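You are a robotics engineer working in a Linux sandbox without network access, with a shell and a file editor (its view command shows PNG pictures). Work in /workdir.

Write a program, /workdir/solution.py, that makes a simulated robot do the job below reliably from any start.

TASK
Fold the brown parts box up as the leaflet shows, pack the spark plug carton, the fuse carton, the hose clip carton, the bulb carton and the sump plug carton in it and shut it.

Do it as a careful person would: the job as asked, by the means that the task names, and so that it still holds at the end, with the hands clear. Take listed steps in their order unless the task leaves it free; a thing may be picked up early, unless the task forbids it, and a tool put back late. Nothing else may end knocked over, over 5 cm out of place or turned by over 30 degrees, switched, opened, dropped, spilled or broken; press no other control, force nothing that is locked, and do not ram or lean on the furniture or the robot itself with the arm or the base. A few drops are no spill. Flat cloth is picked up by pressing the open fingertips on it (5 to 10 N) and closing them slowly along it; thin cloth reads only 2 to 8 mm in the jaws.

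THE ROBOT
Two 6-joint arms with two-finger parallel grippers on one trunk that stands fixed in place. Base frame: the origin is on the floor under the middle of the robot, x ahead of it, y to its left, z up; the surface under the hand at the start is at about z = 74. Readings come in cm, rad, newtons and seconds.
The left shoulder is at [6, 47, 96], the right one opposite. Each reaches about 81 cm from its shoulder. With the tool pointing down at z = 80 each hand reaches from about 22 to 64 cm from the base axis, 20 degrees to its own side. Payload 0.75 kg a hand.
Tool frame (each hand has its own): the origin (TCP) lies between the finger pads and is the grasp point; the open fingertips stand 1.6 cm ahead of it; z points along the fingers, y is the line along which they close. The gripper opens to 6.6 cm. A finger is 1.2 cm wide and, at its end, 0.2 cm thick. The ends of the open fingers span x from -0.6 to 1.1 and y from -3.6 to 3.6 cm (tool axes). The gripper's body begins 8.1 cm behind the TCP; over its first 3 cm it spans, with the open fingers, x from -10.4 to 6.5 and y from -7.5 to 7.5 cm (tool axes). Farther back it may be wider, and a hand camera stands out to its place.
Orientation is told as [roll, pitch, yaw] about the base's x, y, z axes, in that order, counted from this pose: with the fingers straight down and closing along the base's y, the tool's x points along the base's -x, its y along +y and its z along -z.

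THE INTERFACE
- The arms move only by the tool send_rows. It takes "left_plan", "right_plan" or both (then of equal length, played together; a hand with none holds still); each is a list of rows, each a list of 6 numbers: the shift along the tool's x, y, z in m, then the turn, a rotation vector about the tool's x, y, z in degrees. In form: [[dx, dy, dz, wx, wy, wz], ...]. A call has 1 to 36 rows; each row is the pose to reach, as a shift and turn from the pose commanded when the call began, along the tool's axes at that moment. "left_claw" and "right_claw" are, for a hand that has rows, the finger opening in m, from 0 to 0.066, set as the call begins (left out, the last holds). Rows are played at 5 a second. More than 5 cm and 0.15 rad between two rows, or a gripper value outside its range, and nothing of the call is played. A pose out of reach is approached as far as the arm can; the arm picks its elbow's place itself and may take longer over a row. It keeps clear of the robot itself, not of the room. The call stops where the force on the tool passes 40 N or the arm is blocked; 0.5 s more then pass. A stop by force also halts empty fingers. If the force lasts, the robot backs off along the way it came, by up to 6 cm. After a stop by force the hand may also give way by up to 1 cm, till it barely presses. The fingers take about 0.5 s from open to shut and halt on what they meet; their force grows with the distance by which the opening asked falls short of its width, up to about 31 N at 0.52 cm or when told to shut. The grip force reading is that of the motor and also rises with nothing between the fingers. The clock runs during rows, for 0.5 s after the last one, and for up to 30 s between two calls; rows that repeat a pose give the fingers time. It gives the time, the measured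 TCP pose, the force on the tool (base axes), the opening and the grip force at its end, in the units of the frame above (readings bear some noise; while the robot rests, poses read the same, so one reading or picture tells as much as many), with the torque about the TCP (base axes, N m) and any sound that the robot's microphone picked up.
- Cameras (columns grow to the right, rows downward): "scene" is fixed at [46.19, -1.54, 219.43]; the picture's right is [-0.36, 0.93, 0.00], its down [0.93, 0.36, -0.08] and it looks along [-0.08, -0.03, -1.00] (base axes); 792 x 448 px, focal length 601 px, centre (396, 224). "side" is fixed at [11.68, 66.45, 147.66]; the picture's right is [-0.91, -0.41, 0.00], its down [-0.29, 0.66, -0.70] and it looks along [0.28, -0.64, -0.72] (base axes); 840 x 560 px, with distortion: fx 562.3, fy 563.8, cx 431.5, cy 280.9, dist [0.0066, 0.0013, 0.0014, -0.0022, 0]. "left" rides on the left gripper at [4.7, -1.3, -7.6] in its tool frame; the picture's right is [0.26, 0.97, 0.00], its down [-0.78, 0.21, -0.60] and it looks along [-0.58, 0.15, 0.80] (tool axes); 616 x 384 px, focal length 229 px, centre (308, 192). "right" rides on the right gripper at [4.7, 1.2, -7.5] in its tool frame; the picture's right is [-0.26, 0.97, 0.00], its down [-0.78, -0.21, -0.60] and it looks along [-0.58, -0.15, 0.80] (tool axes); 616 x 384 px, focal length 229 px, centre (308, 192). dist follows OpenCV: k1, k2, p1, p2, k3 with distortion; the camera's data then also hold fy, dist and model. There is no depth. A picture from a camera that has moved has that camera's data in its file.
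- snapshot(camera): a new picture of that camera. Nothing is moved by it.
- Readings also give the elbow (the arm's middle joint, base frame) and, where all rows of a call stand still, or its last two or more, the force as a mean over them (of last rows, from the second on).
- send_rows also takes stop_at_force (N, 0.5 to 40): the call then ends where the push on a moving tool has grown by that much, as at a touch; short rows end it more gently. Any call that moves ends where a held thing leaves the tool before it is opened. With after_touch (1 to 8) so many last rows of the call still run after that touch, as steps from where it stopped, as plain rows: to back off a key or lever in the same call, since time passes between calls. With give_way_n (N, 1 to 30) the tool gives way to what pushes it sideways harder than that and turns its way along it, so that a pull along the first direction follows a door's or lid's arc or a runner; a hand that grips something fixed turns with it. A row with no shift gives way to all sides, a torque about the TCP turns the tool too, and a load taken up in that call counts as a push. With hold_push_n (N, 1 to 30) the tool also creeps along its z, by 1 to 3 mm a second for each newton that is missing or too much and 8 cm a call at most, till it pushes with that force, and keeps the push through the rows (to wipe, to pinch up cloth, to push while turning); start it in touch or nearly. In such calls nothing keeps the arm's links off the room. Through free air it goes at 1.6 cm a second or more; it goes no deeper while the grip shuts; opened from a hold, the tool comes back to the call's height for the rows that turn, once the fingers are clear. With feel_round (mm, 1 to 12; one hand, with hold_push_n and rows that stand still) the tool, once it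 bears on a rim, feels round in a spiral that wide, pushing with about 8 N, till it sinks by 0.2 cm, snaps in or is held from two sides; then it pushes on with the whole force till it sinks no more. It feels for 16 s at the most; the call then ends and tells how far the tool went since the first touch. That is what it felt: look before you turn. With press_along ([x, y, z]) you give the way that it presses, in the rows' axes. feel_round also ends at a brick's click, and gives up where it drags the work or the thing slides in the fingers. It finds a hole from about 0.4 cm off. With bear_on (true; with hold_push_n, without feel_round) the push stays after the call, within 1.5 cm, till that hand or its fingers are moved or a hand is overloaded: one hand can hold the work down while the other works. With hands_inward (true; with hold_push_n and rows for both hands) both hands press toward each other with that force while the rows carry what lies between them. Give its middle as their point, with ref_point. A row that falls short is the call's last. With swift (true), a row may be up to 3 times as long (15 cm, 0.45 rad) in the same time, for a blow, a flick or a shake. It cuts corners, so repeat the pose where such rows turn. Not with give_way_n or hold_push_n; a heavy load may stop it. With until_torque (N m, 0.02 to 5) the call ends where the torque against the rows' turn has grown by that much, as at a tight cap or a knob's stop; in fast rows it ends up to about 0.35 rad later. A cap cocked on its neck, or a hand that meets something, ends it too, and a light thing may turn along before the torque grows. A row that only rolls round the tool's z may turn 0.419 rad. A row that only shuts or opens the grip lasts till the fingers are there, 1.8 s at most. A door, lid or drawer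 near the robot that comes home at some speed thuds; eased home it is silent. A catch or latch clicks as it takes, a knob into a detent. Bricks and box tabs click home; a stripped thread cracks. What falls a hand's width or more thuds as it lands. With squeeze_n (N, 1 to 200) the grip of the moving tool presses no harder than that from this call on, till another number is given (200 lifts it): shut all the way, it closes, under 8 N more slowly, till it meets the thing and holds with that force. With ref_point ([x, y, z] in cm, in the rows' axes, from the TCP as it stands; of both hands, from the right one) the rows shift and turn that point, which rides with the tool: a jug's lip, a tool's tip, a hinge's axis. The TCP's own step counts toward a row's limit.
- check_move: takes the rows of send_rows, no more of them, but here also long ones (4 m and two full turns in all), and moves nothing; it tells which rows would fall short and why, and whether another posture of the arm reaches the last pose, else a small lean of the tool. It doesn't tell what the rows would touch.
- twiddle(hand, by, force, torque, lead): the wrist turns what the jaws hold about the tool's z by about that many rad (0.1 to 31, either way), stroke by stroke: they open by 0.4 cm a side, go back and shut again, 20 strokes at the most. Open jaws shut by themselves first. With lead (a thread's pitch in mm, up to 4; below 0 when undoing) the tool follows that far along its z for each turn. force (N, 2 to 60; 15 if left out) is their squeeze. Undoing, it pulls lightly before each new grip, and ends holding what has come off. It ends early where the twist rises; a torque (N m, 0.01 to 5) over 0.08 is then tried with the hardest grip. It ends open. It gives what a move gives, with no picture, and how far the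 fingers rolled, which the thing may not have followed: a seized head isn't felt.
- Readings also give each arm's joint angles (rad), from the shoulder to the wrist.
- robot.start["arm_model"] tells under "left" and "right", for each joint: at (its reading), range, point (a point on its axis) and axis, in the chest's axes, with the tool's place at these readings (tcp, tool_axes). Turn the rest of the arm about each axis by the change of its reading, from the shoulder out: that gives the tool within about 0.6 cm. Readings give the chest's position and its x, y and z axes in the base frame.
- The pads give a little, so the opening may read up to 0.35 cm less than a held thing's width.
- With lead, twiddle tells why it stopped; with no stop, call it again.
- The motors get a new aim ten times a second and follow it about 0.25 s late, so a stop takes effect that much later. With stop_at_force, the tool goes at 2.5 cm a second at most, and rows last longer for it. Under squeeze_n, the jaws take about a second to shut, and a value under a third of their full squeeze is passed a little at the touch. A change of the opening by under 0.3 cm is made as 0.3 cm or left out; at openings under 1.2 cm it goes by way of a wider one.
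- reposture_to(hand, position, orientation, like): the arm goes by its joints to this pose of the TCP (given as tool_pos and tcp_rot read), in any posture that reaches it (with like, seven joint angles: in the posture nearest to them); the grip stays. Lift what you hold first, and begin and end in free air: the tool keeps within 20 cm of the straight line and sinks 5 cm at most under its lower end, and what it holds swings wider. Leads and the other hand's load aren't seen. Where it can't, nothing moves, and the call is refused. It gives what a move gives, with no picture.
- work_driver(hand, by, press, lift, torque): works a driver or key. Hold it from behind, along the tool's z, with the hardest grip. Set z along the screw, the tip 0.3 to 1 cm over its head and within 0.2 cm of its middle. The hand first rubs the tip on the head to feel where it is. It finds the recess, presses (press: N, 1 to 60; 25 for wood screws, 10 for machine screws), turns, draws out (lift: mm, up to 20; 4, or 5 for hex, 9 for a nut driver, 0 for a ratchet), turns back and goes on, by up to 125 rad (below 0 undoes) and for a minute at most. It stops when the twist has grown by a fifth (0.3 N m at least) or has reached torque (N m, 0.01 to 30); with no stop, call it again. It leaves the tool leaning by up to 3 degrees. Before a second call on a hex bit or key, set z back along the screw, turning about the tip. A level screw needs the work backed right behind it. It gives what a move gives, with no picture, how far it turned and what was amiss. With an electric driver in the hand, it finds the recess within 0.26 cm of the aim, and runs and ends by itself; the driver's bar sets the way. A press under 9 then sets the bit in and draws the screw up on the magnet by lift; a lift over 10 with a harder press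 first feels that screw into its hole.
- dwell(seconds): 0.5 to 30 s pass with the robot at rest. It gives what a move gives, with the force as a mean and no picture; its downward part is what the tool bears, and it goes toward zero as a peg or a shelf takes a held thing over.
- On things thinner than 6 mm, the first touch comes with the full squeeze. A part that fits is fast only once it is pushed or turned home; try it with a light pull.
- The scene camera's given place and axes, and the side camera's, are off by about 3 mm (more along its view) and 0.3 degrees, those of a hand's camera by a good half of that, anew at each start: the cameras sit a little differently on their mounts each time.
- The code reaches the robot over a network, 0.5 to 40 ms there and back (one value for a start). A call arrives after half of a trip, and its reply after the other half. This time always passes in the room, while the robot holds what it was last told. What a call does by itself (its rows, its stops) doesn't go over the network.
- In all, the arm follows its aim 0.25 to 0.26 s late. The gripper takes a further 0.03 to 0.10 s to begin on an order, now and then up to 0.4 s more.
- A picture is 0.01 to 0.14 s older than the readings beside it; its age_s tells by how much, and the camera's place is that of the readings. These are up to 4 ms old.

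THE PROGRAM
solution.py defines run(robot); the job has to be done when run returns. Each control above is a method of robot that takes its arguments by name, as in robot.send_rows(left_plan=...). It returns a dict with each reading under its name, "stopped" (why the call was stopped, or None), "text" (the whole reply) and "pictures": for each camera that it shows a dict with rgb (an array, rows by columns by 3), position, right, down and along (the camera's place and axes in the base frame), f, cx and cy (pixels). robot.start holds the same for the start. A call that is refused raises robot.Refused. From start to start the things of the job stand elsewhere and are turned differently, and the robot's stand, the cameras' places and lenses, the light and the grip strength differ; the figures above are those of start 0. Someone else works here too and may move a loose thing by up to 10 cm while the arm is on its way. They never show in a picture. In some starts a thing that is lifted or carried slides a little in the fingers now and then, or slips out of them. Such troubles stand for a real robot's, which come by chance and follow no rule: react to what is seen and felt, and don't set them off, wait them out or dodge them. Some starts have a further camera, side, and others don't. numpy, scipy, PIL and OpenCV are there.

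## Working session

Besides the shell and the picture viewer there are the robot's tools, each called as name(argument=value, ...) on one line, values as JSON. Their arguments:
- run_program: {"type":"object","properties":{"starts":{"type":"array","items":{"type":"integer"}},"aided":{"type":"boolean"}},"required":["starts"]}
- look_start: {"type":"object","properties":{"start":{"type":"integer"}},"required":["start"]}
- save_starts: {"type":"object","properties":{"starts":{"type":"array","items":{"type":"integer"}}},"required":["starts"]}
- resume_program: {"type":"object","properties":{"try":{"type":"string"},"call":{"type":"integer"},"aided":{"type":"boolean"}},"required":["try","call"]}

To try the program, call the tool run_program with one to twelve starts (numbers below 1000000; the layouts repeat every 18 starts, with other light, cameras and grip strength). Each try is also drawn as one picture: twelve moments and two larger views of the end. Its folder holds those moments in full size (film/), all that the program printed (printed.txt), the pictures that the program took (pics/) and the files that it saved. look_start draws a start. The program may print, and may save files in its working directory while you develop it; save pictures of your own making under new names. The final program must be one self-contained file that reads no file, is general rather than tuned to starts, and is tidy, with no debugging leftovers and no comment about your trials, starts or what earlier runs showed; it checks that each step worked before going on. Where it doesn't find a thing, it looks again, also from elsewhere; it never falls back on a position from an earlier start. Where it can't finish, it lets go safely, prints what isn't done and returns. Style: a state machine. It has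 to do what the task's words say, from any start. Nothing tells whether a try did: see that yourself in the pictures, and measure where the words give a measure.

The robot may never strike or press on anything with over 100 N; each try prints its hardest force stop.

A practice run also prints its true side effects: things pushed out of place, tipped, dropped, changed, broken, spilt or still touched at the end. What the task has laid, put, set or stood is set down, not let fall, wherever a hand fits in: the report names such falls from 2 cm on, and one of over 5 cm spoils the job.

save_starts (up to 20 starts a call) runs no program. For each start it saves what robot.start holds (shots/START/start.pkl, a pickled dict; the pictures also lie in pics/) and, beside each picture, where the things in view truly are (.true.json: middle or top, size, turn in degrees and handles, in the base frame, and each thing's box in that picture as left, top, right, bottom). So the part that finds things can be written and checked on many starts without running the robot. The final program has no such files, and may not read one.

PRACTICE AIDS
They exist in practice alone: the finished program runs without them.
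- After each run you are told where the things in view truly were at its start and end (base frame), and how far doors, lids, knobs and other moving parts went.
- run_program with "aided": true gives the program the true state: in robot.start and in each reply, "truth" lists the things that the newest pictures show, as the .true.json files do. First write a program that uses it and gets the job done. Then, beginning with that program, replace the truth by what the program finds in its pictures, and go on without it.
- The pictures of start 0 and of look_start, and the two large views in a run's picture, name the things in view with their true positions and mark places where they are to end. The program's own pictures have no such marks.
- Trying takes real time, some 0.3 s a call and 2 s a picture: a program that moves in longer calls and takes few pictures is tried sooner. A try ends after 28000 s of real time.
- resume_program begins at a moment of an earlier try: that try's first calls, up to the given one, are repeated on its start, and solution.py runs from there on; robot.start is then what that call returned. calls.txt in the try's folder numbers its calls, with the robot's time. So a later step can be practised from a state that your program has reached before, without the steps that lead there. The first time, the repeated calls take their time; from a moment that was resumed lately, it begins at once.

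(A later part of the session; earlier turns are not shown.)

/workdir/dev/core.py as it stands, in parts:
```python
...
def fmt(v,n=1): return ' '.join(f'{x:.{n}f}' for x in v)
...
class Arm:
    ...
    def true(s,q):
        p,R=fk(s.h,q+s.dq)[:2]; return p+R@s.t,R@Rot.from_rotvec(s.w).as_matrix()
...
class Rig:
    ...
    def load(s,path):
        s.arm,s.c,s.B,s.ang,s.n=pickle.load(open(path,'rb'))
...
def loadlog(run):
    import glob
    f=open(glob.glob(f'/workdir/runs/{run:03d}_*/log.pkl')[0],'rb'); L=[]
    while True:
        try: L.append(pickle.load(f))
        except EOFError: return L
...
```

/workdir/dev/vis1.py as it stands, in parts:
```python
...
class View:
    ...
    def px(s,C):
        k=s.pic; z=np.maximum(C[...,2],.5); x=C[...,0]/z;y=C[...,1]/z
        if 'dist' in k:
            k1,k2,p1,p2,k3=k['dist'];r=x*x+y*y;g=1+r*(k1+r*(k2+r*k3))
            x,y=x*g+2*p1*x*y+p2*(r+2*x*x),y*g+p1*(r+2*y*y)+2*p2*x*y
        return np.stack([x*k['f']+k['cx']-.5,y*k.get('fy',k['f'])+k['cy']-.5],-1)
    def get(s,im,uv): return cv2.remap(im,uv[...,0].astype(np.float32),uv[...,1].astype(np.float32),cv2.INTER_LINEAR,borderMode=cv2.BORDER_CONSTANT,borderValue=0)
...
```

```bash
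cd /workdir; cat dev/vis1.py
```

```text
from lib1 import *
TH=0.3
def mirror(p): return [(-x,y) for x,y in p][::-1]
def whole(p): return p+mirror(p)
def _panels():
    P={}
    P['floor']=(None,None,None,whole([(10.17,-7.42),(10.17,7.42)]))
    P['front']=('floor',(0,-7.42),(-1,0),whole([(10.2,-12.72),(10.2,-7.42)]))
    P['top']=('front',(0,-12.72),(-1,0),whole([(9.85,-13.4),(9.85,-12.72)]))
    P['inner']=('top',(0,-13.4),(-1,0),whole([(3.8,-18.57),(4.0,-18.87),(7.2,-18.87),(7.4,-18.57),(9.62,-18.57),(9.85,-13.4)]))
    P['back']=('floor',(0,7.42),(1,0),whole([(10.2,7.42),(10.2,12.69)]))
    P['lid']=('back',(0,12.69),(1,0),whole([(9.75,12.69),(9.75,26.49)]))
    P['flap']=('lid',(0,26.49),(1,0),whole([(9.2,26.49),(8.05,31.0)]))
    for s,g in (('+',1),('-',-1)):
        m=(lambda p:p) if g>0 else mirror
        P['side'+s]=('floor',(g*10.17,0),(0,-g),m([(10.17,-7.09),(15.48,-7.09),(15.48,7.09),(10.17,7.09)]))
        P['fear'+s]=('side'+s,(0,-7.09),(-1,0),m([(10.48,-13.08),(14.25,-13.08),(15.27,-11.15),(15.27,-7.09),(10.48,-7.09)]))
        P['bear'+s]=('side'+s,(0,7.09),(1,0),m([(10.48,7.09),(15.27,7.09),(15.27,11.15),(14.25,13.08),(10.48,13.08)]))
        P['wing'+s]=('lid',(g*9.69,0),(0,-g),m([(9.69,13.25),(10.64,13.5),(11.3,13.95),(12.19,14.85),(13.3,16.5),(14.2,18.2),(14.2,24.15),(9.69,25.95)]))
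    return {n:dict(parent=a,at=None if b is None else np.array([*b,TH/2]),axis=None if c is None else np.array([*c,0.]),poly=np.array(d)) for n,(a,b,c,d) in P.items()}
PANELS=_panels(); NAMES=list(PANELS)
TRUE={'front':'front wall','top':'wall top','inner':'inner wall','back':'back wall','lid':'lid','flap':'lid flap','side+':'right side','side-':'left side','fear+':'right front ear','fear-':'left front ear','bear+':'right back ear','bear-':'left back ear','wing+':'right lid wing','wing-':'left lid wing'}
def frames(ang):
    F={}
    for n,p in PANELS.items():
        if p['parent'] is None: F[n]=(np.eye(3),np.zeros(3)); continue
        R,t=F[p['parent']]; a=math.radians(ang.get(n,0)); H=Rx(a*p['axis'][0]) if p['axis'][0] else Ry(a*p['axis'][1])
        F[n]=(R@H,t+R@(p['at']-H@p['at']))
    return F
def _samples(step=0.5):
    I,P,T=[],[],[]
    for i,n in enumerate(NAMES):
        poly=PANELS[n]['poly']
        for a,b in zip(poly,np.roll(poly,-1,0)):
            L=np.linalg.norm(b-a); k=int(L/step)
            for j in range(k): I.append(i);P.append(a+(b-a)*(j+.5)/k);T.append((b-a)/L)
    for g in (1,-1):
        for x in np.arange(4.1,7.3,.5):
            I+=[0,0];P+=[(g*x,-6.56),(g*x,-7.08)];T+=[(1,0),(-1,0)]
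    P=np.c_[np.array(P),np.full(len(I),TH/2)];T=np.c_[np.array(T),np.zeros(len(I))]
    return np.array(I),P,T,np.c_[T[:,1],-T[:,0],T[:,2]]
SI,SP,ST,SO=_samples()
def inpoly(poly,p):
    a=poly[None];b=np.roll(poly,-1,0)[None];x=p[:,0,None];y=p[:,1,None]
    with np.errstate(all='ignore'):
        return (((a[...,1]>y)!=(b[...,1]>y))&(x<a[...,0]+(y-a[...,1])*(b[...,0]-a[...,0])/(b[...,1]-a[...,1]))).sum(1)%2==1
def cast(F,eye,P,skip=None):
    """distance ratio to, and index of, the first panel on the rays eye->P"""
    best=np.full(len(P),np.inf);who=np.full(len(P),-1)
    for i,n in enumerate(NAMES):
        R,t=F[n];e=R.T@(eye-t);d=(P-eye)@R
        with np.errstate(all='ignore'): s=(TH/2-e[2])/d[:,2]
        q=e[:2]+s[:,None]*d[:,:2]
        ok=(s>0)&(s<best)&inpoly(PANELS[n]['poly'],q)
        if i==0: ok&=~((abs(abs(q[:,0])-5.6)<1.8)&(abs(q[:,1]+6.82)<.26))
        if skip is not None: ok&=skip!=i
        best[ok]=s[ok];who[ok]=i
    return best,who
class View:
    def __init__(s,pic):
        s.pic=pic; s.p=np.array(pic['position'],float); M=np.column_stack([pic['right'],pic['down'],pic['along']]); s.R=Rot.from_matrix(M).as_matrix()
        im=cv2.GaussianBlur(pic['rgb'].astype(np.float32),(0,0),.6); s.sum=im.sum(2); s.d=im[...,0]-im[...,2]; s.c=s.d/(s.sum+40)
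    def px(s,C):
        k=s.pic; z=np.maximum(C[...,2],.5); x=C[...,0]/z;y=C[...,1]/z
        if 'dist' in k:
            k1,k2,p1,p2,k3=k['dist'];r=x*x+y*y;g=1+r*(k1+r*(k2+r*k3))
            x,y=x*g+2*p1*x*y+p2*(r+2*x*x),y*g+p1*(r+2*y*y)+2*p2*x*y
        return np.stack([x*k['f']+k['cx']-.5,y*k.get('fy',k['f'])+k['cy']-.5],-1)
    def get(s,im,uv): return cv2.remap(im,uv[...,0].astype(np.float32),uv[...,1].astype(np.float32),cv2.INTER_LINEAR,borderMode=cv2.BORDER_CONSTANT,borderValue=0)
def place(F,idx,P,vec=False):
    R=np.array([F[n][0] for n in NAMES])[idx]; out=np.einsum('nij,nj->ni',R,P)
    return out if vec else out+np.array([F[n][1] for n in NAMES])[idx]
def outline(v,F,eye,R):
    """visible silhouette samples; eye,R = camera in the box frame"""
    P=place(F,SI,SP);O=place(F,SI,SO,1);T=place(F,SI,ST,1);N=np.cross(O,T)
    m=np.cross(T,P-eye);m/=np.linalg.norm(m,axis=1)[:,None];m*=np.sign((m*O).sum(1))[:,None]
    side=np.sign((m*N).sum(1)); loc=SP+np.c_[0*side,0*side,side*TH/2*.6]; P=place(F,SI,loc)
    C=(P-eye)@R; uv=v.px(C); h,w=v.c.shape
    ok=(C[:,2]>2)&(uv[:,0]>3)&(uv[:,0]<w-4)&(uv[:,1]>3)&(uv[:,1]<h-4)
    k=np.flatnonzero(ok)
    s,_=cast(F,eye,P[k],SI[k]); k=k[s>1-.6/C[k,2]]
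    s,who=cast(F,eye,P[k]+m[k]*.2); _,who2=cast(F,eye,P[k]+m[k]*.38); k=k[(who<0)&(who2<0)]
    t=v.px((P[k]+T[k]*.05-eye)@R)-uv[k]; n=np.c_[t[:,1],-t[:,0]]; n/=np.linalg.norm(n,axis=1)[:,None]+1e-9
    n*=np.sign(((v.px((P[k]+m[k]*.05-eye)@R)-uv[k])*n).sum(1))[:,None]
    return k,loc[k],uv[k],n
def search(v,uv,n,rng):
    t=np.arange(-rng-4,rng+4.01,.5); g=uv[:,None]+n[:,None]*t[None,:,None]
    c=v.get(v.c,g);d=v.get(v.d,g)
    ok=(c[:,2:-14]>.09)&(np.minimum(c[:,12:-4],c[:,15:-1])<-.035)
    e=np.where(ok,d[:,6:-10]-d[:,10:-6],0); tt=t[8:-8]
    pk=(e>8)&(e>=np.roll(e,1,1))&(e>=np.roll(e,-1,1))
    j=np.argmax(pk*e*np.exp(-(tt/rng)**2),1); i=np.arange(len(j)); good=pk[i,j]
    w=e[i[:,None],np.clip(j[:,None]+np.arange(-2,3),0,len(tt)-1)].clip(0)**2
    return good,tt[j]+.5*(w@np.arange(-2,3))/(w.sum(1)+1e-9)
def fit_cam(v,ang,eye,R,pivot,sp=1.0,sr=5.0,ranges=(40,30,20,12,8,5,4,3)):
    F=frames(ang); x=np.zeros(6); sig=np.r_[[sp]*3,[np.radians(sr)]*3]
    def cam(x):
        D=Rot.from_rotvec(x[3:]).as_matrix(); return pivot+D@(eye-pivot)+x[:3],D@R
    for rng in ranges:
        e,Rc=cam(x); k,loc,uv,n=outline(v,F,e,Rc)
        if len(k)<10: return None
        g,t=search(v,uv,n,rng)
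        if g.sum()<10: return None
        P=place(F,SI[k][g],loc[g]);n=n[g];tgt=uv[g]+n*t[g,None]
        def res(x):
            e,Rc=cam(x); return ((v.px((P-e)@Rc)-tgt)*n).sum(1)
        for it in range(4):
            r=res(x);J=np.stack([(res(x+d)-r)/1e-4 for d in np.eye(6)*1e-4],1)
            sc=max(.7,rng/6);w=1/(1+(r/sc)**2)/sc**2/4
            H=J.T@(J*w[:,None])+np.diag(sig**-2); x=x-np.linalg.solve(H,J.T@(w*r)+x/sig**2)
    r=res(x)
    return dict(x=x,cam=cam(x),n=int((abs(r)<1.5).sum()),tot=len(k),rms=float(np.sqrt(np.mean(r[abs(r)<1.5]**2))),H=H)
def truth_box(truth):
    T={t['name']:t for t in (truth['things'] if isinstance(truth,dict) else truth)}
    b=T.get('brown parts box')
    ang={n:T['brown parts box '+m]['now'] for n,m in TRUE.items() if 'brown parts box '+m in T}
    return b,ang,T
```

```bash
cd /workdir; cat dev/coll.py dev/dry.py dev/show.py; cat solution.py; ls runs | tail -8; ls shots/0 shots/0/pics
```

```text
from core import *
from scipy.spatial.distance import cdist
def grid(x,y,z,step=1.2):
    a=[np.linspace(l,h,max(2,int((h-l)/step)+2)) for l,h in (x,y,z)]
    return np.stack(np.meshgrid(*a),-1).reshape(-1,3)
BODY=np.vstack([grid((-1.5,2),(-7.5,7.5),(-10,-7.2)),grid((2,6.8),(-2.6,2.6),(-10,-7.2)),grid((-11.2,-6.5),(-2.2,2.2),(-13.3,-9)),grid((-6.5,-2),(-1.5,1.5),(-15,-12)),grid((-3,3),(-3,3),(-22,-10),2)])
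def finger(gap,g):
    P=[]
    for t in np.r_[0,.5,1:8.9:.78]:
        w=min(.6+.32*t,2.7) if t<7 else 1.8
        P+=[(.25+a*w,g*(gap/2+.07*t+b*min(.2+.43*t,2.4)),1.6-t) for a in (-1,0,1) for b in (0,1)]
    return np.array(P)
def hand(p,R,gap,fingers=True): return p+(np.vstack([BODY,finger(gap,1),finger(gap,-1)]) if fingers else BODY)@R.T
def report(g,poses,tag=''):
    out=tag; P={}
    for h,(p,R,gap) in poses.items():
        A=g.arm[h]
        try: q=A.solve(p,R,np.array([.9,.3,1.2,0,1.2,0])); w=fk(h,q)[3]; out+=f' | {h[0]} q {np.round(q,1)} reach {np.linalg.norm(w-SH[h]):.0f}'
        except Exception as e: out+=' | '+str(e)
        P[h]=hand(p,R,gap); b=hand(p,R,gap,False)
        out+=f' low {b[:,2].min()-74:.1f} plat {np.hypot((P[h][:,0]-18).clip(0),(P[h][:,2]-83.3).clip(0)).min():.1f} X {P[h][:,0].max():.0f}'
    if len(P)==2: out+=f' | apart {cdist(*P.values()).min():.1f}'
    print(out)
class Fake:
    start=pickle.load(open('/workdir/shots/2/start.pkl','rb'))
from job import *
from coll import hand,cdist,Fake
import job,builtins
class Dry(Job):
    def __init__(s,c=(39.5,4),yaw=180,state=None):
        Rig.__init__(s,Fake); s.load('/workdir/runs/007_start2/cal.state'); s.c=np.array([*c,74.]); s.B=Rz(np.radians(yaw)); s.clear()
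        if state: s.resume(*state)
    def clear(s): s.w=dict(apart=99,low=99,plat=99,leaf=0,q1=0,roll=0,q4=9,wall=99)
    def snap(s,*a,**k): pass
    def dwell(s,t): pass
    def keep(s): pass
    def need(s,*a): pass
    def settle(s,*a,**k): pass
    def play(s,Q,claw=None,push=None,**kw):
        n=max(map(len,Q.values())); w=s.w
        for h,c in (claw or {}).items(): s.arm[h].gap=c
        for k in range(n):
            for h,q in Q.items():
                A=s.arm[h]; q=q[min(k,len(q)-1)]
                if abs(q-A.qd).max()>.5: print('JUMP',h,A.qd,q)
                A.q=A.qd=q; w['q1']=max(w['q1'],q[1]); w['roll']=max(w['roll'],abs(q[5])); w['q4']=min(w['q4'],abs(q[4]))
            P={h:hand(*A.pose,A.gap) for h,A in s.arm.items()}; D=cdist(*P.values()); i,j=np.unravel_index(D.argmin(),D.shape)
            if D.min()<w['apart']: w['apart']=D.min(); s.where=' @ '+' / '.join(fmt(x) for x in (s.B.T@(P['left'][i]-s.c),s.B.T@(s.arm[list(Q)[0]].pose[0]-s.c)))
            for h in Q:
                b=hand(*s.arm[h].pose,0,False); p=P[h]; w['low']=min(w['low'],b[:,2].min()-74)
                w['plat']=min(w['plat'],np.hypot((p[:,0]-18).clip(0),(p[:,2]-83.3).clip(0)).min()); w['leaf']=max(w['leaf'],(p[:,0]-.8*(p[:,2]-74)).max())
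                l=abs((b-s.c)@s.B); w['wall']=min(w['wall'],np.linalg.norm((l-[10.3,7.6,5.6]).clip(0),axis=1).min())
    def do(s,name,*a,**k):
        s.clear(); pr=builtins.print; builtins.print=lambda *a,**k:pr(*a) if a and a[0]=='JUMP' else None
        try: getattr(s,name)(*a,**k); err=''
        except Exception as e: err=repr(e)
        builtins.print=pr; print(name,[x for x in a if isinstance(x,(int,float,str))],' '.join(f'{k} {v:.1f}' if k!='q1' else f'q1 {v:.2f}' for k,v in s.w.items()),err,s.where if s.w['apart']<2.5 else '')
if __name__=='__main__':
    g=Dry(); g.do('hold',g.K,0,2.5)
    for sg in (1,-1): g.do('lift_ear',sg); g.do('raise_side',sg); g.do('crease_side',sg)
    for sg in (-1,1): g.do('fold_ear',g.F,sg,-1)
import sys; sys.path.insert(0,'/workdir/dev')
from core import *
L=[l for l in loadlog(int(sys.argv[1])) if l['tag'] not in('cal','start')]
if len(sys.argv)>2 and sys.argv[2]!='-': L=[l for l in L if any(str(l['n'])==a or l['tag']==a or l['cam']==a for a in sys.argv[2].split(','))]
W=int(sys.argv[3]) if len(sys.argv)>3 else 480; H=W*3//4; ims=[]
for l in L:
    im=l['pic']['rgb'][:,:,::-1]
    if l['cam'] in HANDS: im=im[::-1,::-1][:,52:-52]
    else:
        v=View(l['pic']); c=np.array([38,0,80.]); u=v.px((c-v.p)@v.R); r=30*l['pic']['f']/np.linalg.norm(c-v.p)
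        im=cv2.getRectSubPix(np.ascontiguousarray(im),(int(2*r),int(1.5*r)),(float(u[0]),float(u[1])))
    im=cv2.resize(im,(W,H),interpolation=cv2.INTER_CUBIC); im=(255*(im/255.)**.7).astype(np.uint8)
    cv2.putText(im,f"{l['n']} {l['tag']}",(4,16),0,.55,(0,255,255),2); ims.append(im)
k=min(len(ims),1920//W)
while len(ims)%k: ims.append(ims[0]*0)
cv2.imwrite('/workdir/dev/v.png',np.vstack([np.hstack(ims[i:i+k]) for i in range(0,len(ims),k)]))
import sys; sys.path.insert(0,'/workdir/dev')
from wrap import *
@practice
def run(robot):
    g=Job(robot); g.resume(38,319); F,K=g.F,g.K; s=g
    g.fold_over((0,26.49),Y,4.51,126,X,9,down=50); g.need('flap',60)
    g.unhold(F); g.hold(F,0,0,lam=22)
    g.lift_lid(); g.need('back',30)
    g.unhold(F); g.follow(g.snap(F,'open')); g.shut()
044_start2
045_start2
046_start2
047_start2
048_start2
049_start2
050_start2
051_start2
shots/0:
pics
start.pkl

shots/0/pics:
000_left.json
000_left.png
000_left.true.json
000_right.json
000_right.png
000_right.true.json
000_scene.json
000_scene.png
000_scene.true.json
000_side.json
000_side.png
000_side.true.json
```

View /workdir/dev/ov0.png

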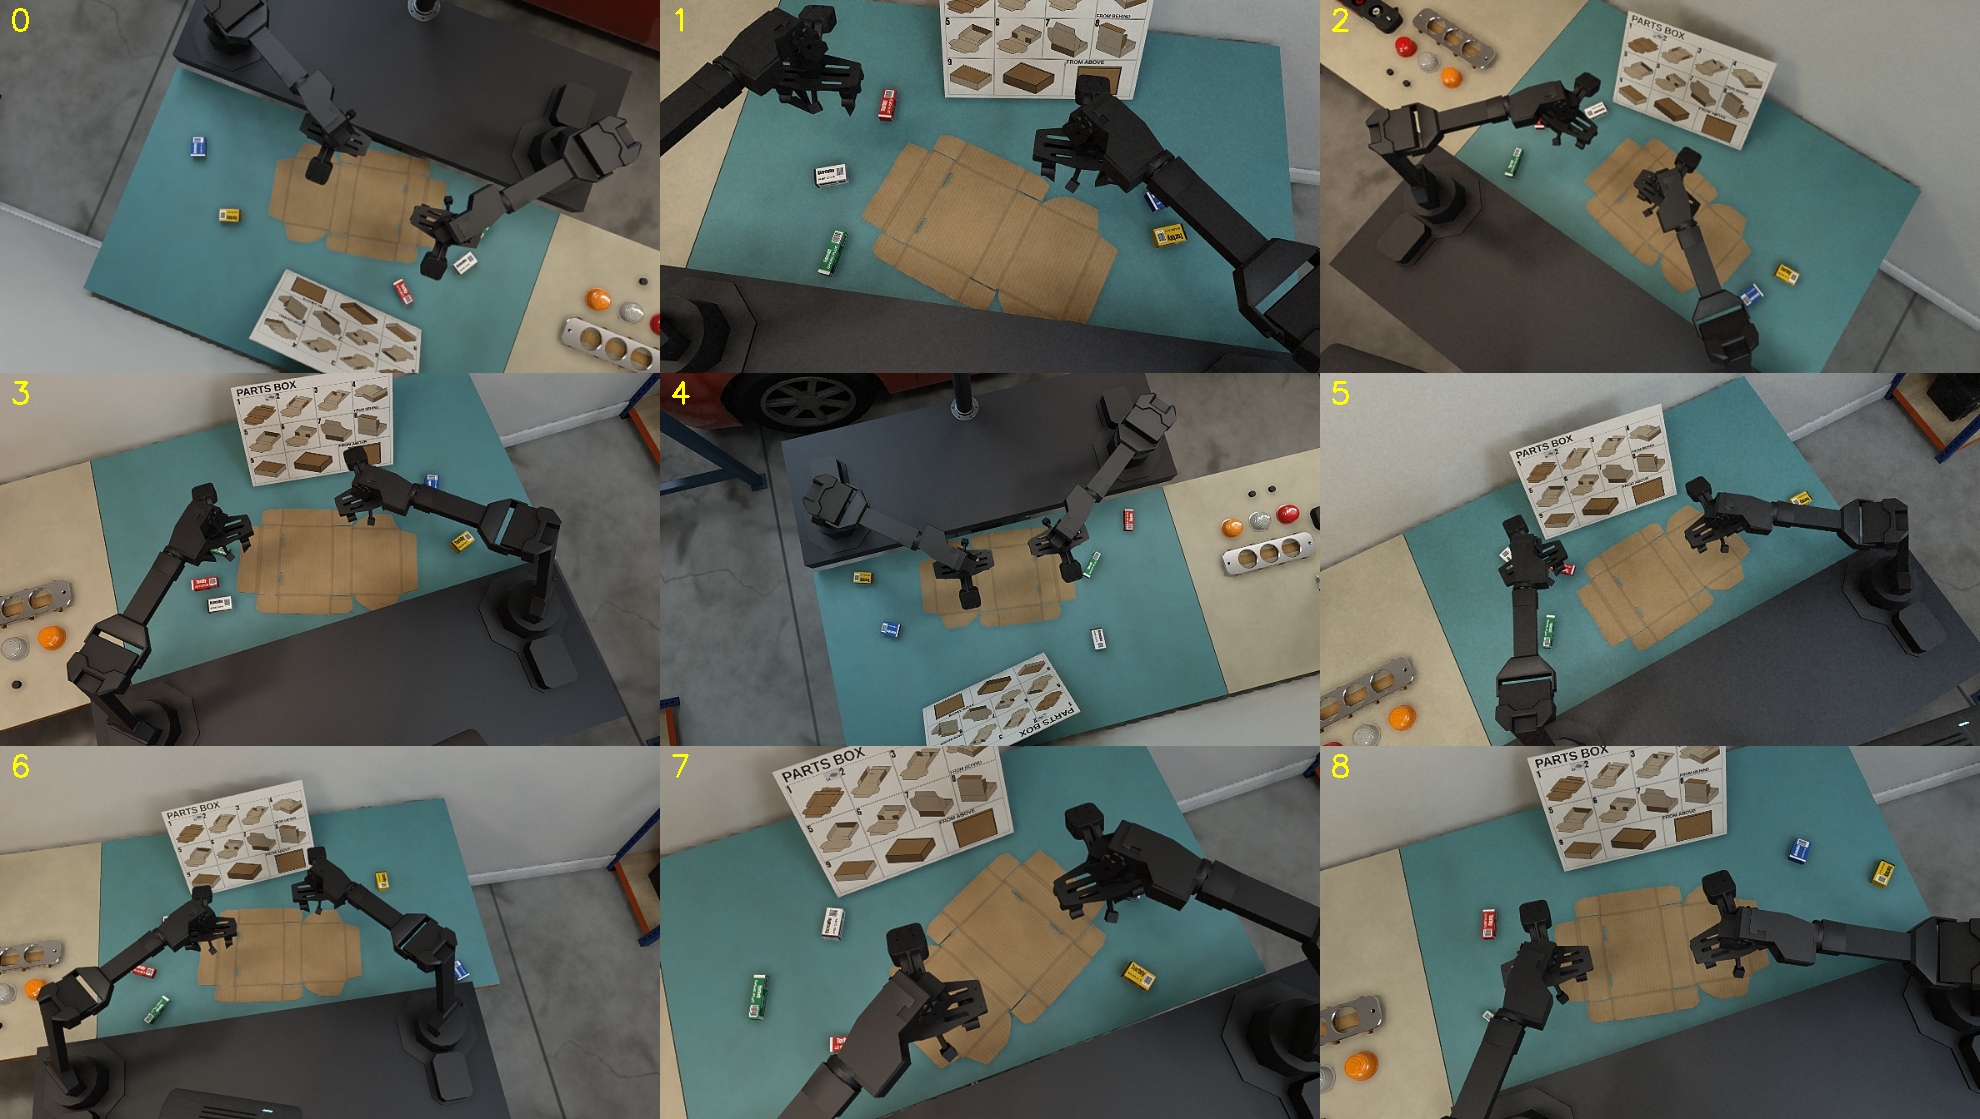

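View /workdir/dev/ov1.png

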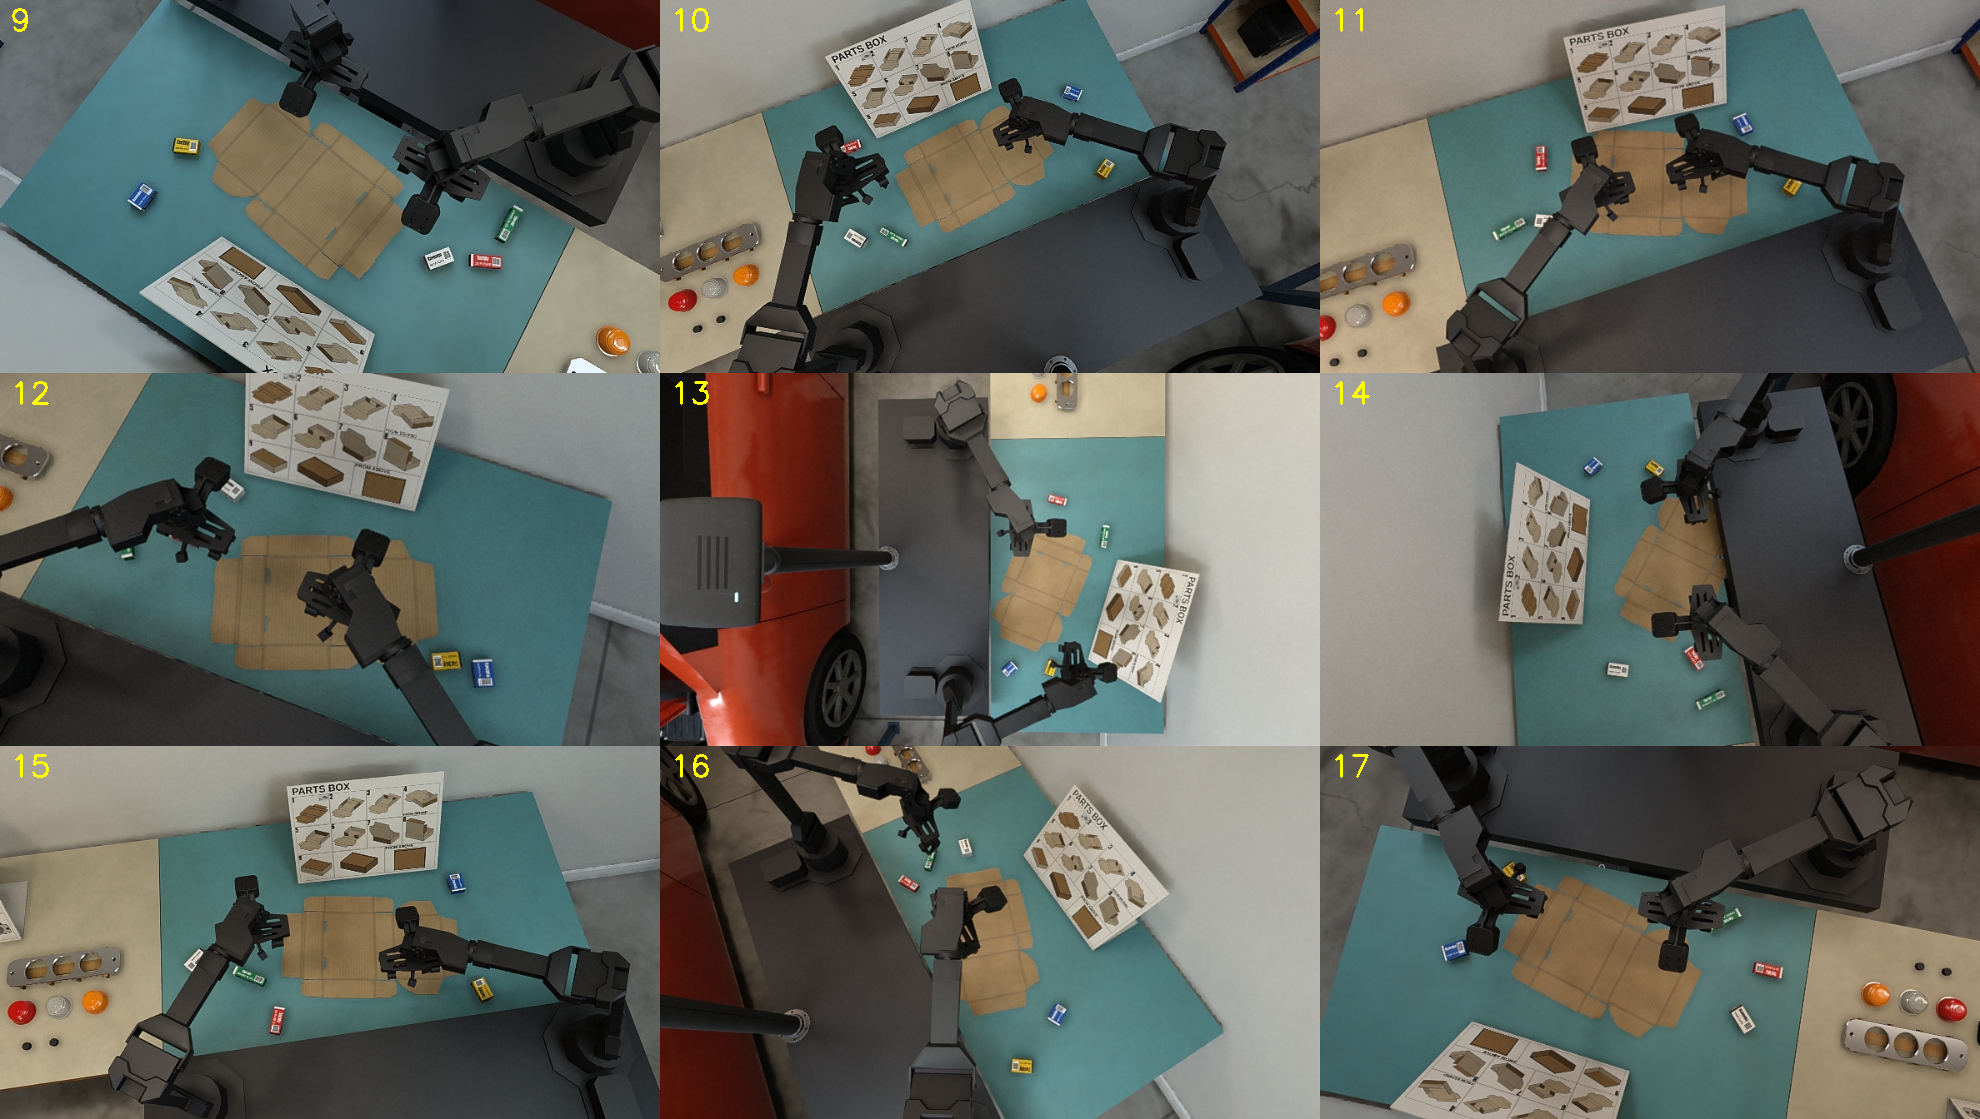

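```bash
cd /workdir/dev; cat > t.py <<'E'
from core import *
import glob
for r in range(7,52):
    try: L=loadlog(r)
    except Exception as e: continue
    print(r,' '.join(f"{l['n']}{l['cam'][0]}:{l['tag'][:4]}" for l in L if l['tag'] in('off','ear','pried','free','open','later','start','cal')))
E
python t.py; grep -h rms ../runs/*/out.txt ../runs/*/printed.txt 2>/dev/null | sort -u | head; python -c "
import json;d=json.load(open('/workdir/shots/0/pics/000_scene.true.json'));print(json.dumps(d)[:2500])"
```

```text
7 3s:star 5l:cal 7l:cal 9l:cal 11l:cal 13l:cal 16r:cal 18r:cal 20r:cal 22r:cal 24r:cal 56l:off 57s:off
8 45l:off 59l:off
9 45l:off 57l:off 67l:off
10 58l:off 59l:late
11 40l:off 80l:off 81s:off
12 65l:off 90l:late
13 
14 
15 85l:off 86s:off
16 47l:ear 72l:off 84l:ear 110l:off 122l:off 134l:off
17 47l:ear
18 50l:ear
19 72l:ear 99l:off 116l:ear 145l:off 157l:off 168l:off
20 186l:prie 199l:off 222l:off
21 204l:off 229l:off
22 202l:off
23 226l:off
24 
25 101l:off 115l:ear 144l:off 155l:off 167l:off
26 99l:off 113l:ear 142l:off 150l:off 158l:off 171l:prie
27 102l:off 115l:ear
28 110l:ear 135l:off 151l:off 161l:off 183l:prie 199l:off 222l:off
29 230l:off
30 199l:off 227l:off
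31 231l:off
32 233l:open 240l:off
33 237l:open 244l:open
34 228l:free 240l:off 243l:off
35 224l:free 236l:off 239l:off
36 237r:star 245r:off 254r:off 277r:prie 285r:off
37 275r:prie 283r:off
38 283r:prie 291r:off 311r:prie 319r:off 338r:prie 346r:off
39 331r:prie 339r:off 358r:prie 365r:off 368l:open 397l:off
40 352r:prie 358l:off
41 355l:prie 363l:off
42 355l:prie 364l:off 367l:open 396l:off
43 409s:late
44 277r:prie 285r:off
45 
46 
47 
48 301r:prie 309r:off 323r:prie 331r:off 349l:prie 358l:off 361l:open 378l:free 390l:off
49 385l:free 397l:off 398r:off
50 333r:prie 341r:off 359l:prie 368l:off 371l:open 390l:free 398l:off 400r:late
51 332r:prie 340r:off 358l:prie 367l:off 370l:open 389l:free 397l:off 399r:late
left 5 rms 0.46 [-0.58 -0.04 -0.06  1.48  0.18  0.18] [-0.19 -0.09 -0.17] [-0.08 -0.06 -0.51] [-0.02  0.02 -0.02]
left 5 rms 0.52 [-0.62 -0.05 -0.08  1.42  0.12  0.11] [-0.19 -0.11 -0.14] [ 0.03 -0.02 -0.31] [-0.    0.02 -0.02]
right 5 rms 0.55 [-0.3  -0.06  0.26  0.84 -0.65 -0.36] [ 0.34  0.06 -0.22] [-0.1   0.09 -1.01] [0.01 0.01 0.02]
right 5 rms 1.69 [-0.54 -0.09  0.26  1.09 -0.78 -0.51] [ 0.39  0.16 -0.06] [ 0.14  0.06 -1.43] [0.05 0.04 0.07]
{"time_s": 0.0, "things": [{"name": "brown parts box", "centre": [35.1, 8.7, 74.1], "size": [20.3, 14.8, 0.3], "yaw": -168.0, "tilt": 0, "foot_top_z": [74.0, 74.3], "box": [417, 199, 491, 293]}, {"name": "spark plug carton", "centre": [30.4, 39.1, 75.1], "size": [9.0, 2.3, 2.3], "yaw": -17.0, "tilt": 0, "foot_top_z": [74.0, 76.3], "box": [575, 270, 591, 291]}, {"name": "brown parts box inside", "top": [35.2, 8.5, 74.3], "size": [17.6, 11.1], "yaw": -168.0}, {"name": "fuse carton", "centre": [55.8, 24.0, 75.0], "size": [7.0, 2.8, 2.0], "yaw": 50.0, "tilt": 0, "foot_top_z": [74.0, 76.0], "box": [471, 334, 497, 367]}, {"name":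 "hose clip carton", "centre": [42.0, 37.2, 75.2], "size": [6.5, 3.4, 2.4], "yaw": 148.0, "tilt": 0, "foot_top_z": [74.0, 76.4], "box": [540, 302, 573, 331]}, {"name": "bulb carton", "centre": [53.6, -29.9, 75.1], "size": [6.0, 3.4, 2.2], "yaw": -71.0, "tilt": 0, "foot_top_z": [74.0, 76.2], "box": [263, 251, 290, 266]}, {"name": "sump plug carton", "centre": [38.5, -46.0, 75.1], "size": [5.5, 4.0, 2.2], "yaw": -159.0, "tilt": 0, "foot_top_z": [74.0, 76.2], "box": [229, 164, 248, 188]}, {"name": "brown parts box wall top", "centre": [32.4, 21.5, 74.1], "moves": "turns", "axis": [0.98, 0.21, 0.0], "pivot": [32.5, 21.1, 74.1], "now": -0.0, "shut_open": [90.0, 0.0], "box": [500, 214, 515, 295]}, {"name": "brown parts box front wall", "centre": [33.0, 18.5, 74.1], "moves": "turns", "axis": [0.98, 0.21, 0.0], "pivot": [33.6, 15.9, 74.1], "now": -0.0, "shut_open": [90.0, 0.0], "box": [478, 209, 513, 297]}, {"name": "brown parts box inner wall", "centre": [31.8, 24.3, 74.1], "handles": [[31.4, 26.1, 74.1]], "moves": "turns", "axis": [0.98, 0.21, 0.0], "pivot": [32.4, 21.8, 74.1], "now": -0.0, "shut_open": [90.0, 0.0], "box": [503, 214, 536, 297]}, {"name": "brown parts box left front ear", "centre": [45.6, 21.1, 74.1], "handles": [[44.1, 23.1, 74.1]], "moves": "turns", "axis": [0.98, 0.21, 0.0], "pivot": [46.3, 18.3, 74.1], "now": -0.0, "shut_open": [90.0, 0.0], "box": [474, 294, 501, 316]}, {"name": "brown parts box right back ear", "centre": [24.7, -3.8, 74.1], "handles": [[25.6, -5.9, 74.1]], "moves": "turns", "axis": [-0.98, -0.21, 0.0], "pivot": [24.0, -0.9, 74.1], "now": 0.0, "shut_open": [90.0, 0.0], "box": [408, 183, 434, 198]}, {"name": "brown parts box right lid wing", "centre": [27.8, -13.3, 74.1], "handles": [[26.4, -14.8, 74.1]], "moves": "turns", "axis": [-0.21, 0.98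, 0.0], "pivot": [29.7, -12.5, 74.1], "now": 0.0, "shut_open": [90
```

```bash
cd /workdir/dev; cat > t.py <<'E'
from core import *
ims=[]
for r,n in ((28,110),(28,135),(28,161),(28,183),(35,239),(36,254),(38,291),(51,340),(51,370)):
    l=[l for l in loadlog(r) if l['n']==n][0]; im=l['pic']['rgb'][::-1,::-1,::-1]; im=(255*(im/255.)**.8).astype(np.uint8).copy(); cv2.putText(im,f"{r}/{n} {l['tag']}",(4,16),0,.55,(0,255,255),2); ims.append(im)
cv2.imwrite('v.png',np.vstack([np.hstack(ims[i:i+3]) for i in range(0,9,3)]))
E
python t.py
```

```text
(no output)
```

View /workdir/dev/v.png

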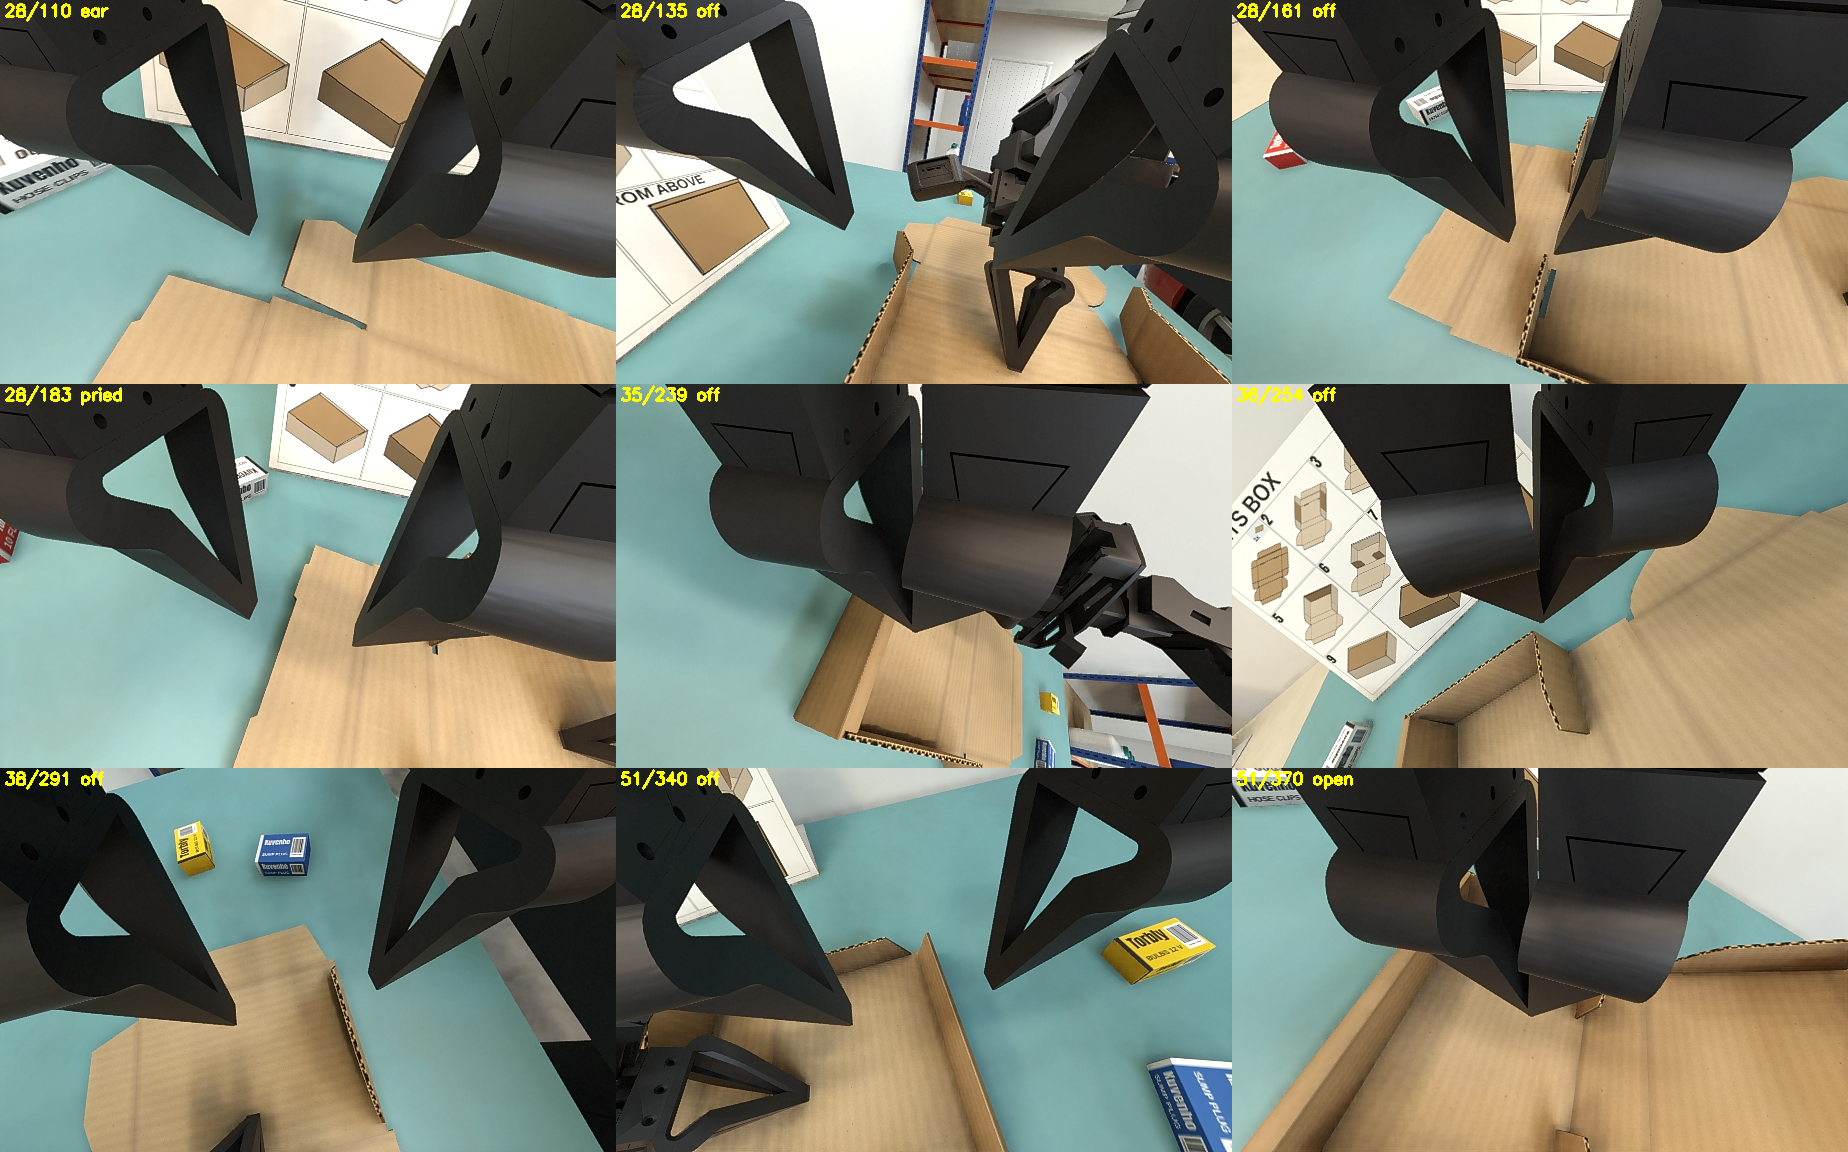

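```bash
cd /workdir/dev; cat > t.py <<'E'
from core import *
names=set(); ims=[]
for n in range(18):
    st=pickle.load(open(f'/workdir/shots/{n}/start.pkl','rb')); T={}
    for cam in st['pictures']:
        for t in json.load(open(f'/workdir/shots/{n}/pics/000_{cam}.true.json'))['things']: T[t['name']]=t; names.add(t['name'])
    b=T['brown parts box']; k=st['pictures']['scene']
    print(n,fmt(b['centre'][:2],0),b['yaw'],'|',' | '.join(c[:4]+' '+(fmt([*T[c]['centre'][:2],T[c]['yaw']],0)+('' if T[c]['tilt']==0 else 'TILT') if c in T else '?') for c in ('spark plug carton','fuse carton','hose clip carton','bulb carton','sump plug carton')),'| cam',fmt(k['position'],0),'%.1f'%(k['f']/(k['position'][2]-74)),'side' in st['pictures'])
    v=View(k); S=3.2; Xs,Ys=np.meshgrid(np.arange(90,5,-1/S),np.arange(70,-85,-1/S),indexing='ij'); P=np.stack([Xs,Ys,0*Xs+74],-1)
    im=v.get(k['rgb'],v.px((P-v.p)@v.R))[...,::-1].copy()
    for x in (18,58,68): cv2.line(im,(0,int((90-x)*S)),(999,int((90-x)*S)),(0,0,255),1)
    for y in (50,0,-50): cv2.line(im,(int((70-y)*S),0),(int((70-y)*S),999),(0,0,255),1)
    cv2.putText(im,str(n),(4,20),0,.7,(0,255,255),2); ims.append(im)
print([x for x in names if 'brown' not in x])
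ims+=[ims[0]*0]*2
cv2.imwrite('v.png',np.vstack([np.hstack(ims[i:i+4]) for i in range(0,20,4)]))
E
python t.py
```

```text
0 35 9 -168.0 | spar 30 39 -17 | fuse 56 24 50 | hose 42 37 148 | bulb 54 -30 -71 | sump 38 -46 -159 | cam 46 -2 219 4.1 True
1 37 6 161.0 | spar 26 30 -7 | fuse 60 26 2 | hose 42 34 -71 | bulb 38 -36 110 | sump 46 -34 -59 | cam 7 -4 172 6.1 True
2 41 2 172.0 | spar 27 42 19 | fuse 43 45 35 | hose 54 32 151 | bulb 44 -41 -85 | sump 34 -36 161 | cam 7 -21 219 4.3 True
3 39 0 162.0 | spar 49 24 -124 | fuse 40 29 -97 | hose 33 26 -98 | bulb 30 -43 -70 | sump 50 -41 -22 | cam -7 7 210 4.5 True
4 36 3 173.0 | spar 38 28 137 | fuse 27 44 -16 | hose 62 23 -3 | bulb 24 -45 -106 | sump 43 -40 -117 | cam 51 -9 223 3.7 True
5 39 7 -175.0 | spar 40 38 147 | fuse 55 26 48 | hose 65 38 20 | bulb 40 -47 89 | sump 42 -30 137 | cam 2 27 216 4.3 True
6 39 -1 173.0 | spar 26 31 137 | fuse 39 34 -114 | hose 54 25 -91 | bulb 58 -43 179 | sump 24 -60 19 | cam -21 -14 222 4.1 True
7 44 -10 27.0 | spar 49 45 159 | fuse 34 30 -106 | hose 59 26 -25 | bulb 27 -30 -145 | sump 45 -36 61 | cam 16 7 180 5.8 True
8 39 14 171.0 | spar 32 49 36 | fuse 56 46 164 | hose 43 39 -160 | bulb 38 -49 134 | sump 50 -32 -40 | cam 16 17 188 5.1 True
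9 43 4 171.0 | spar 26 44 0 | fuse 37 44 117 | hose 42 34 141 | bulb 50 -32 116 | sump 66 -34 178 | cam 62 16 183 5.1 True
10 43 5 -174.0 | spar 32 31 39 | fuse 64 34 89 | hose 35 42 37 | bulb 26 -39 -57 | sump 54 -41 44 | cam 15 5 183 3.8 True
11 45 1 159.0 | spar 43 38 -79 | fuse 60 25 -13 | hose 41 28 66 | bulb 30 -40 -54 | sump 52 -33 -175 | cam 2 12 213 4.4 True
12 40 0 -160.0 | spar 39 42 33 | fuse 44 30 -91 | hose 59 25 -107 | bulb 38 -34 115 | sump 38 -42 -158 | cam 15 -16 186 5.5 True
13 41 -7 158.0 | spar 64 8 -98 | fuse 45 23 165 | hose 22 29 -90 | bulb 42 -45 72 | sump 26 -45 -138 | cam 22 1 191 2.9 True
14 35 -4 145.0 | spar 29 34 -163 | fuse 32 22 117 | hose 56 22 164 | bulb 35 -42 135 | sump 56 -46 38 | cam 44 12 183 3.7 True
15 44 6 171.0 | spar 39 34 -120 | fuse 25 28 162 | hose 45 48 133 | bulb 26 -28 14 | sump 58 -29 2 | cam -7 18 210 4.5 True
16 41 6 162.0 | spar 36 35 -131 | fuse 25 30 -62 | hose 49 34 -102 | bulb 30 -40 147 | sump 46 -33 28 | cam 24 -31 177 3.8 True
17 40 -11 -15.0 | spar 26 24 -52 | fuse 37 38 -91 | hose 50 33 43 | bulb 25 -32 50 | sump 48 -42 120 | cam 49 9 187 4.6 True
['sump plug carton', 'hose clip carton', 'bulb carton', 'fuse carton', 'spark plug carton']
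```

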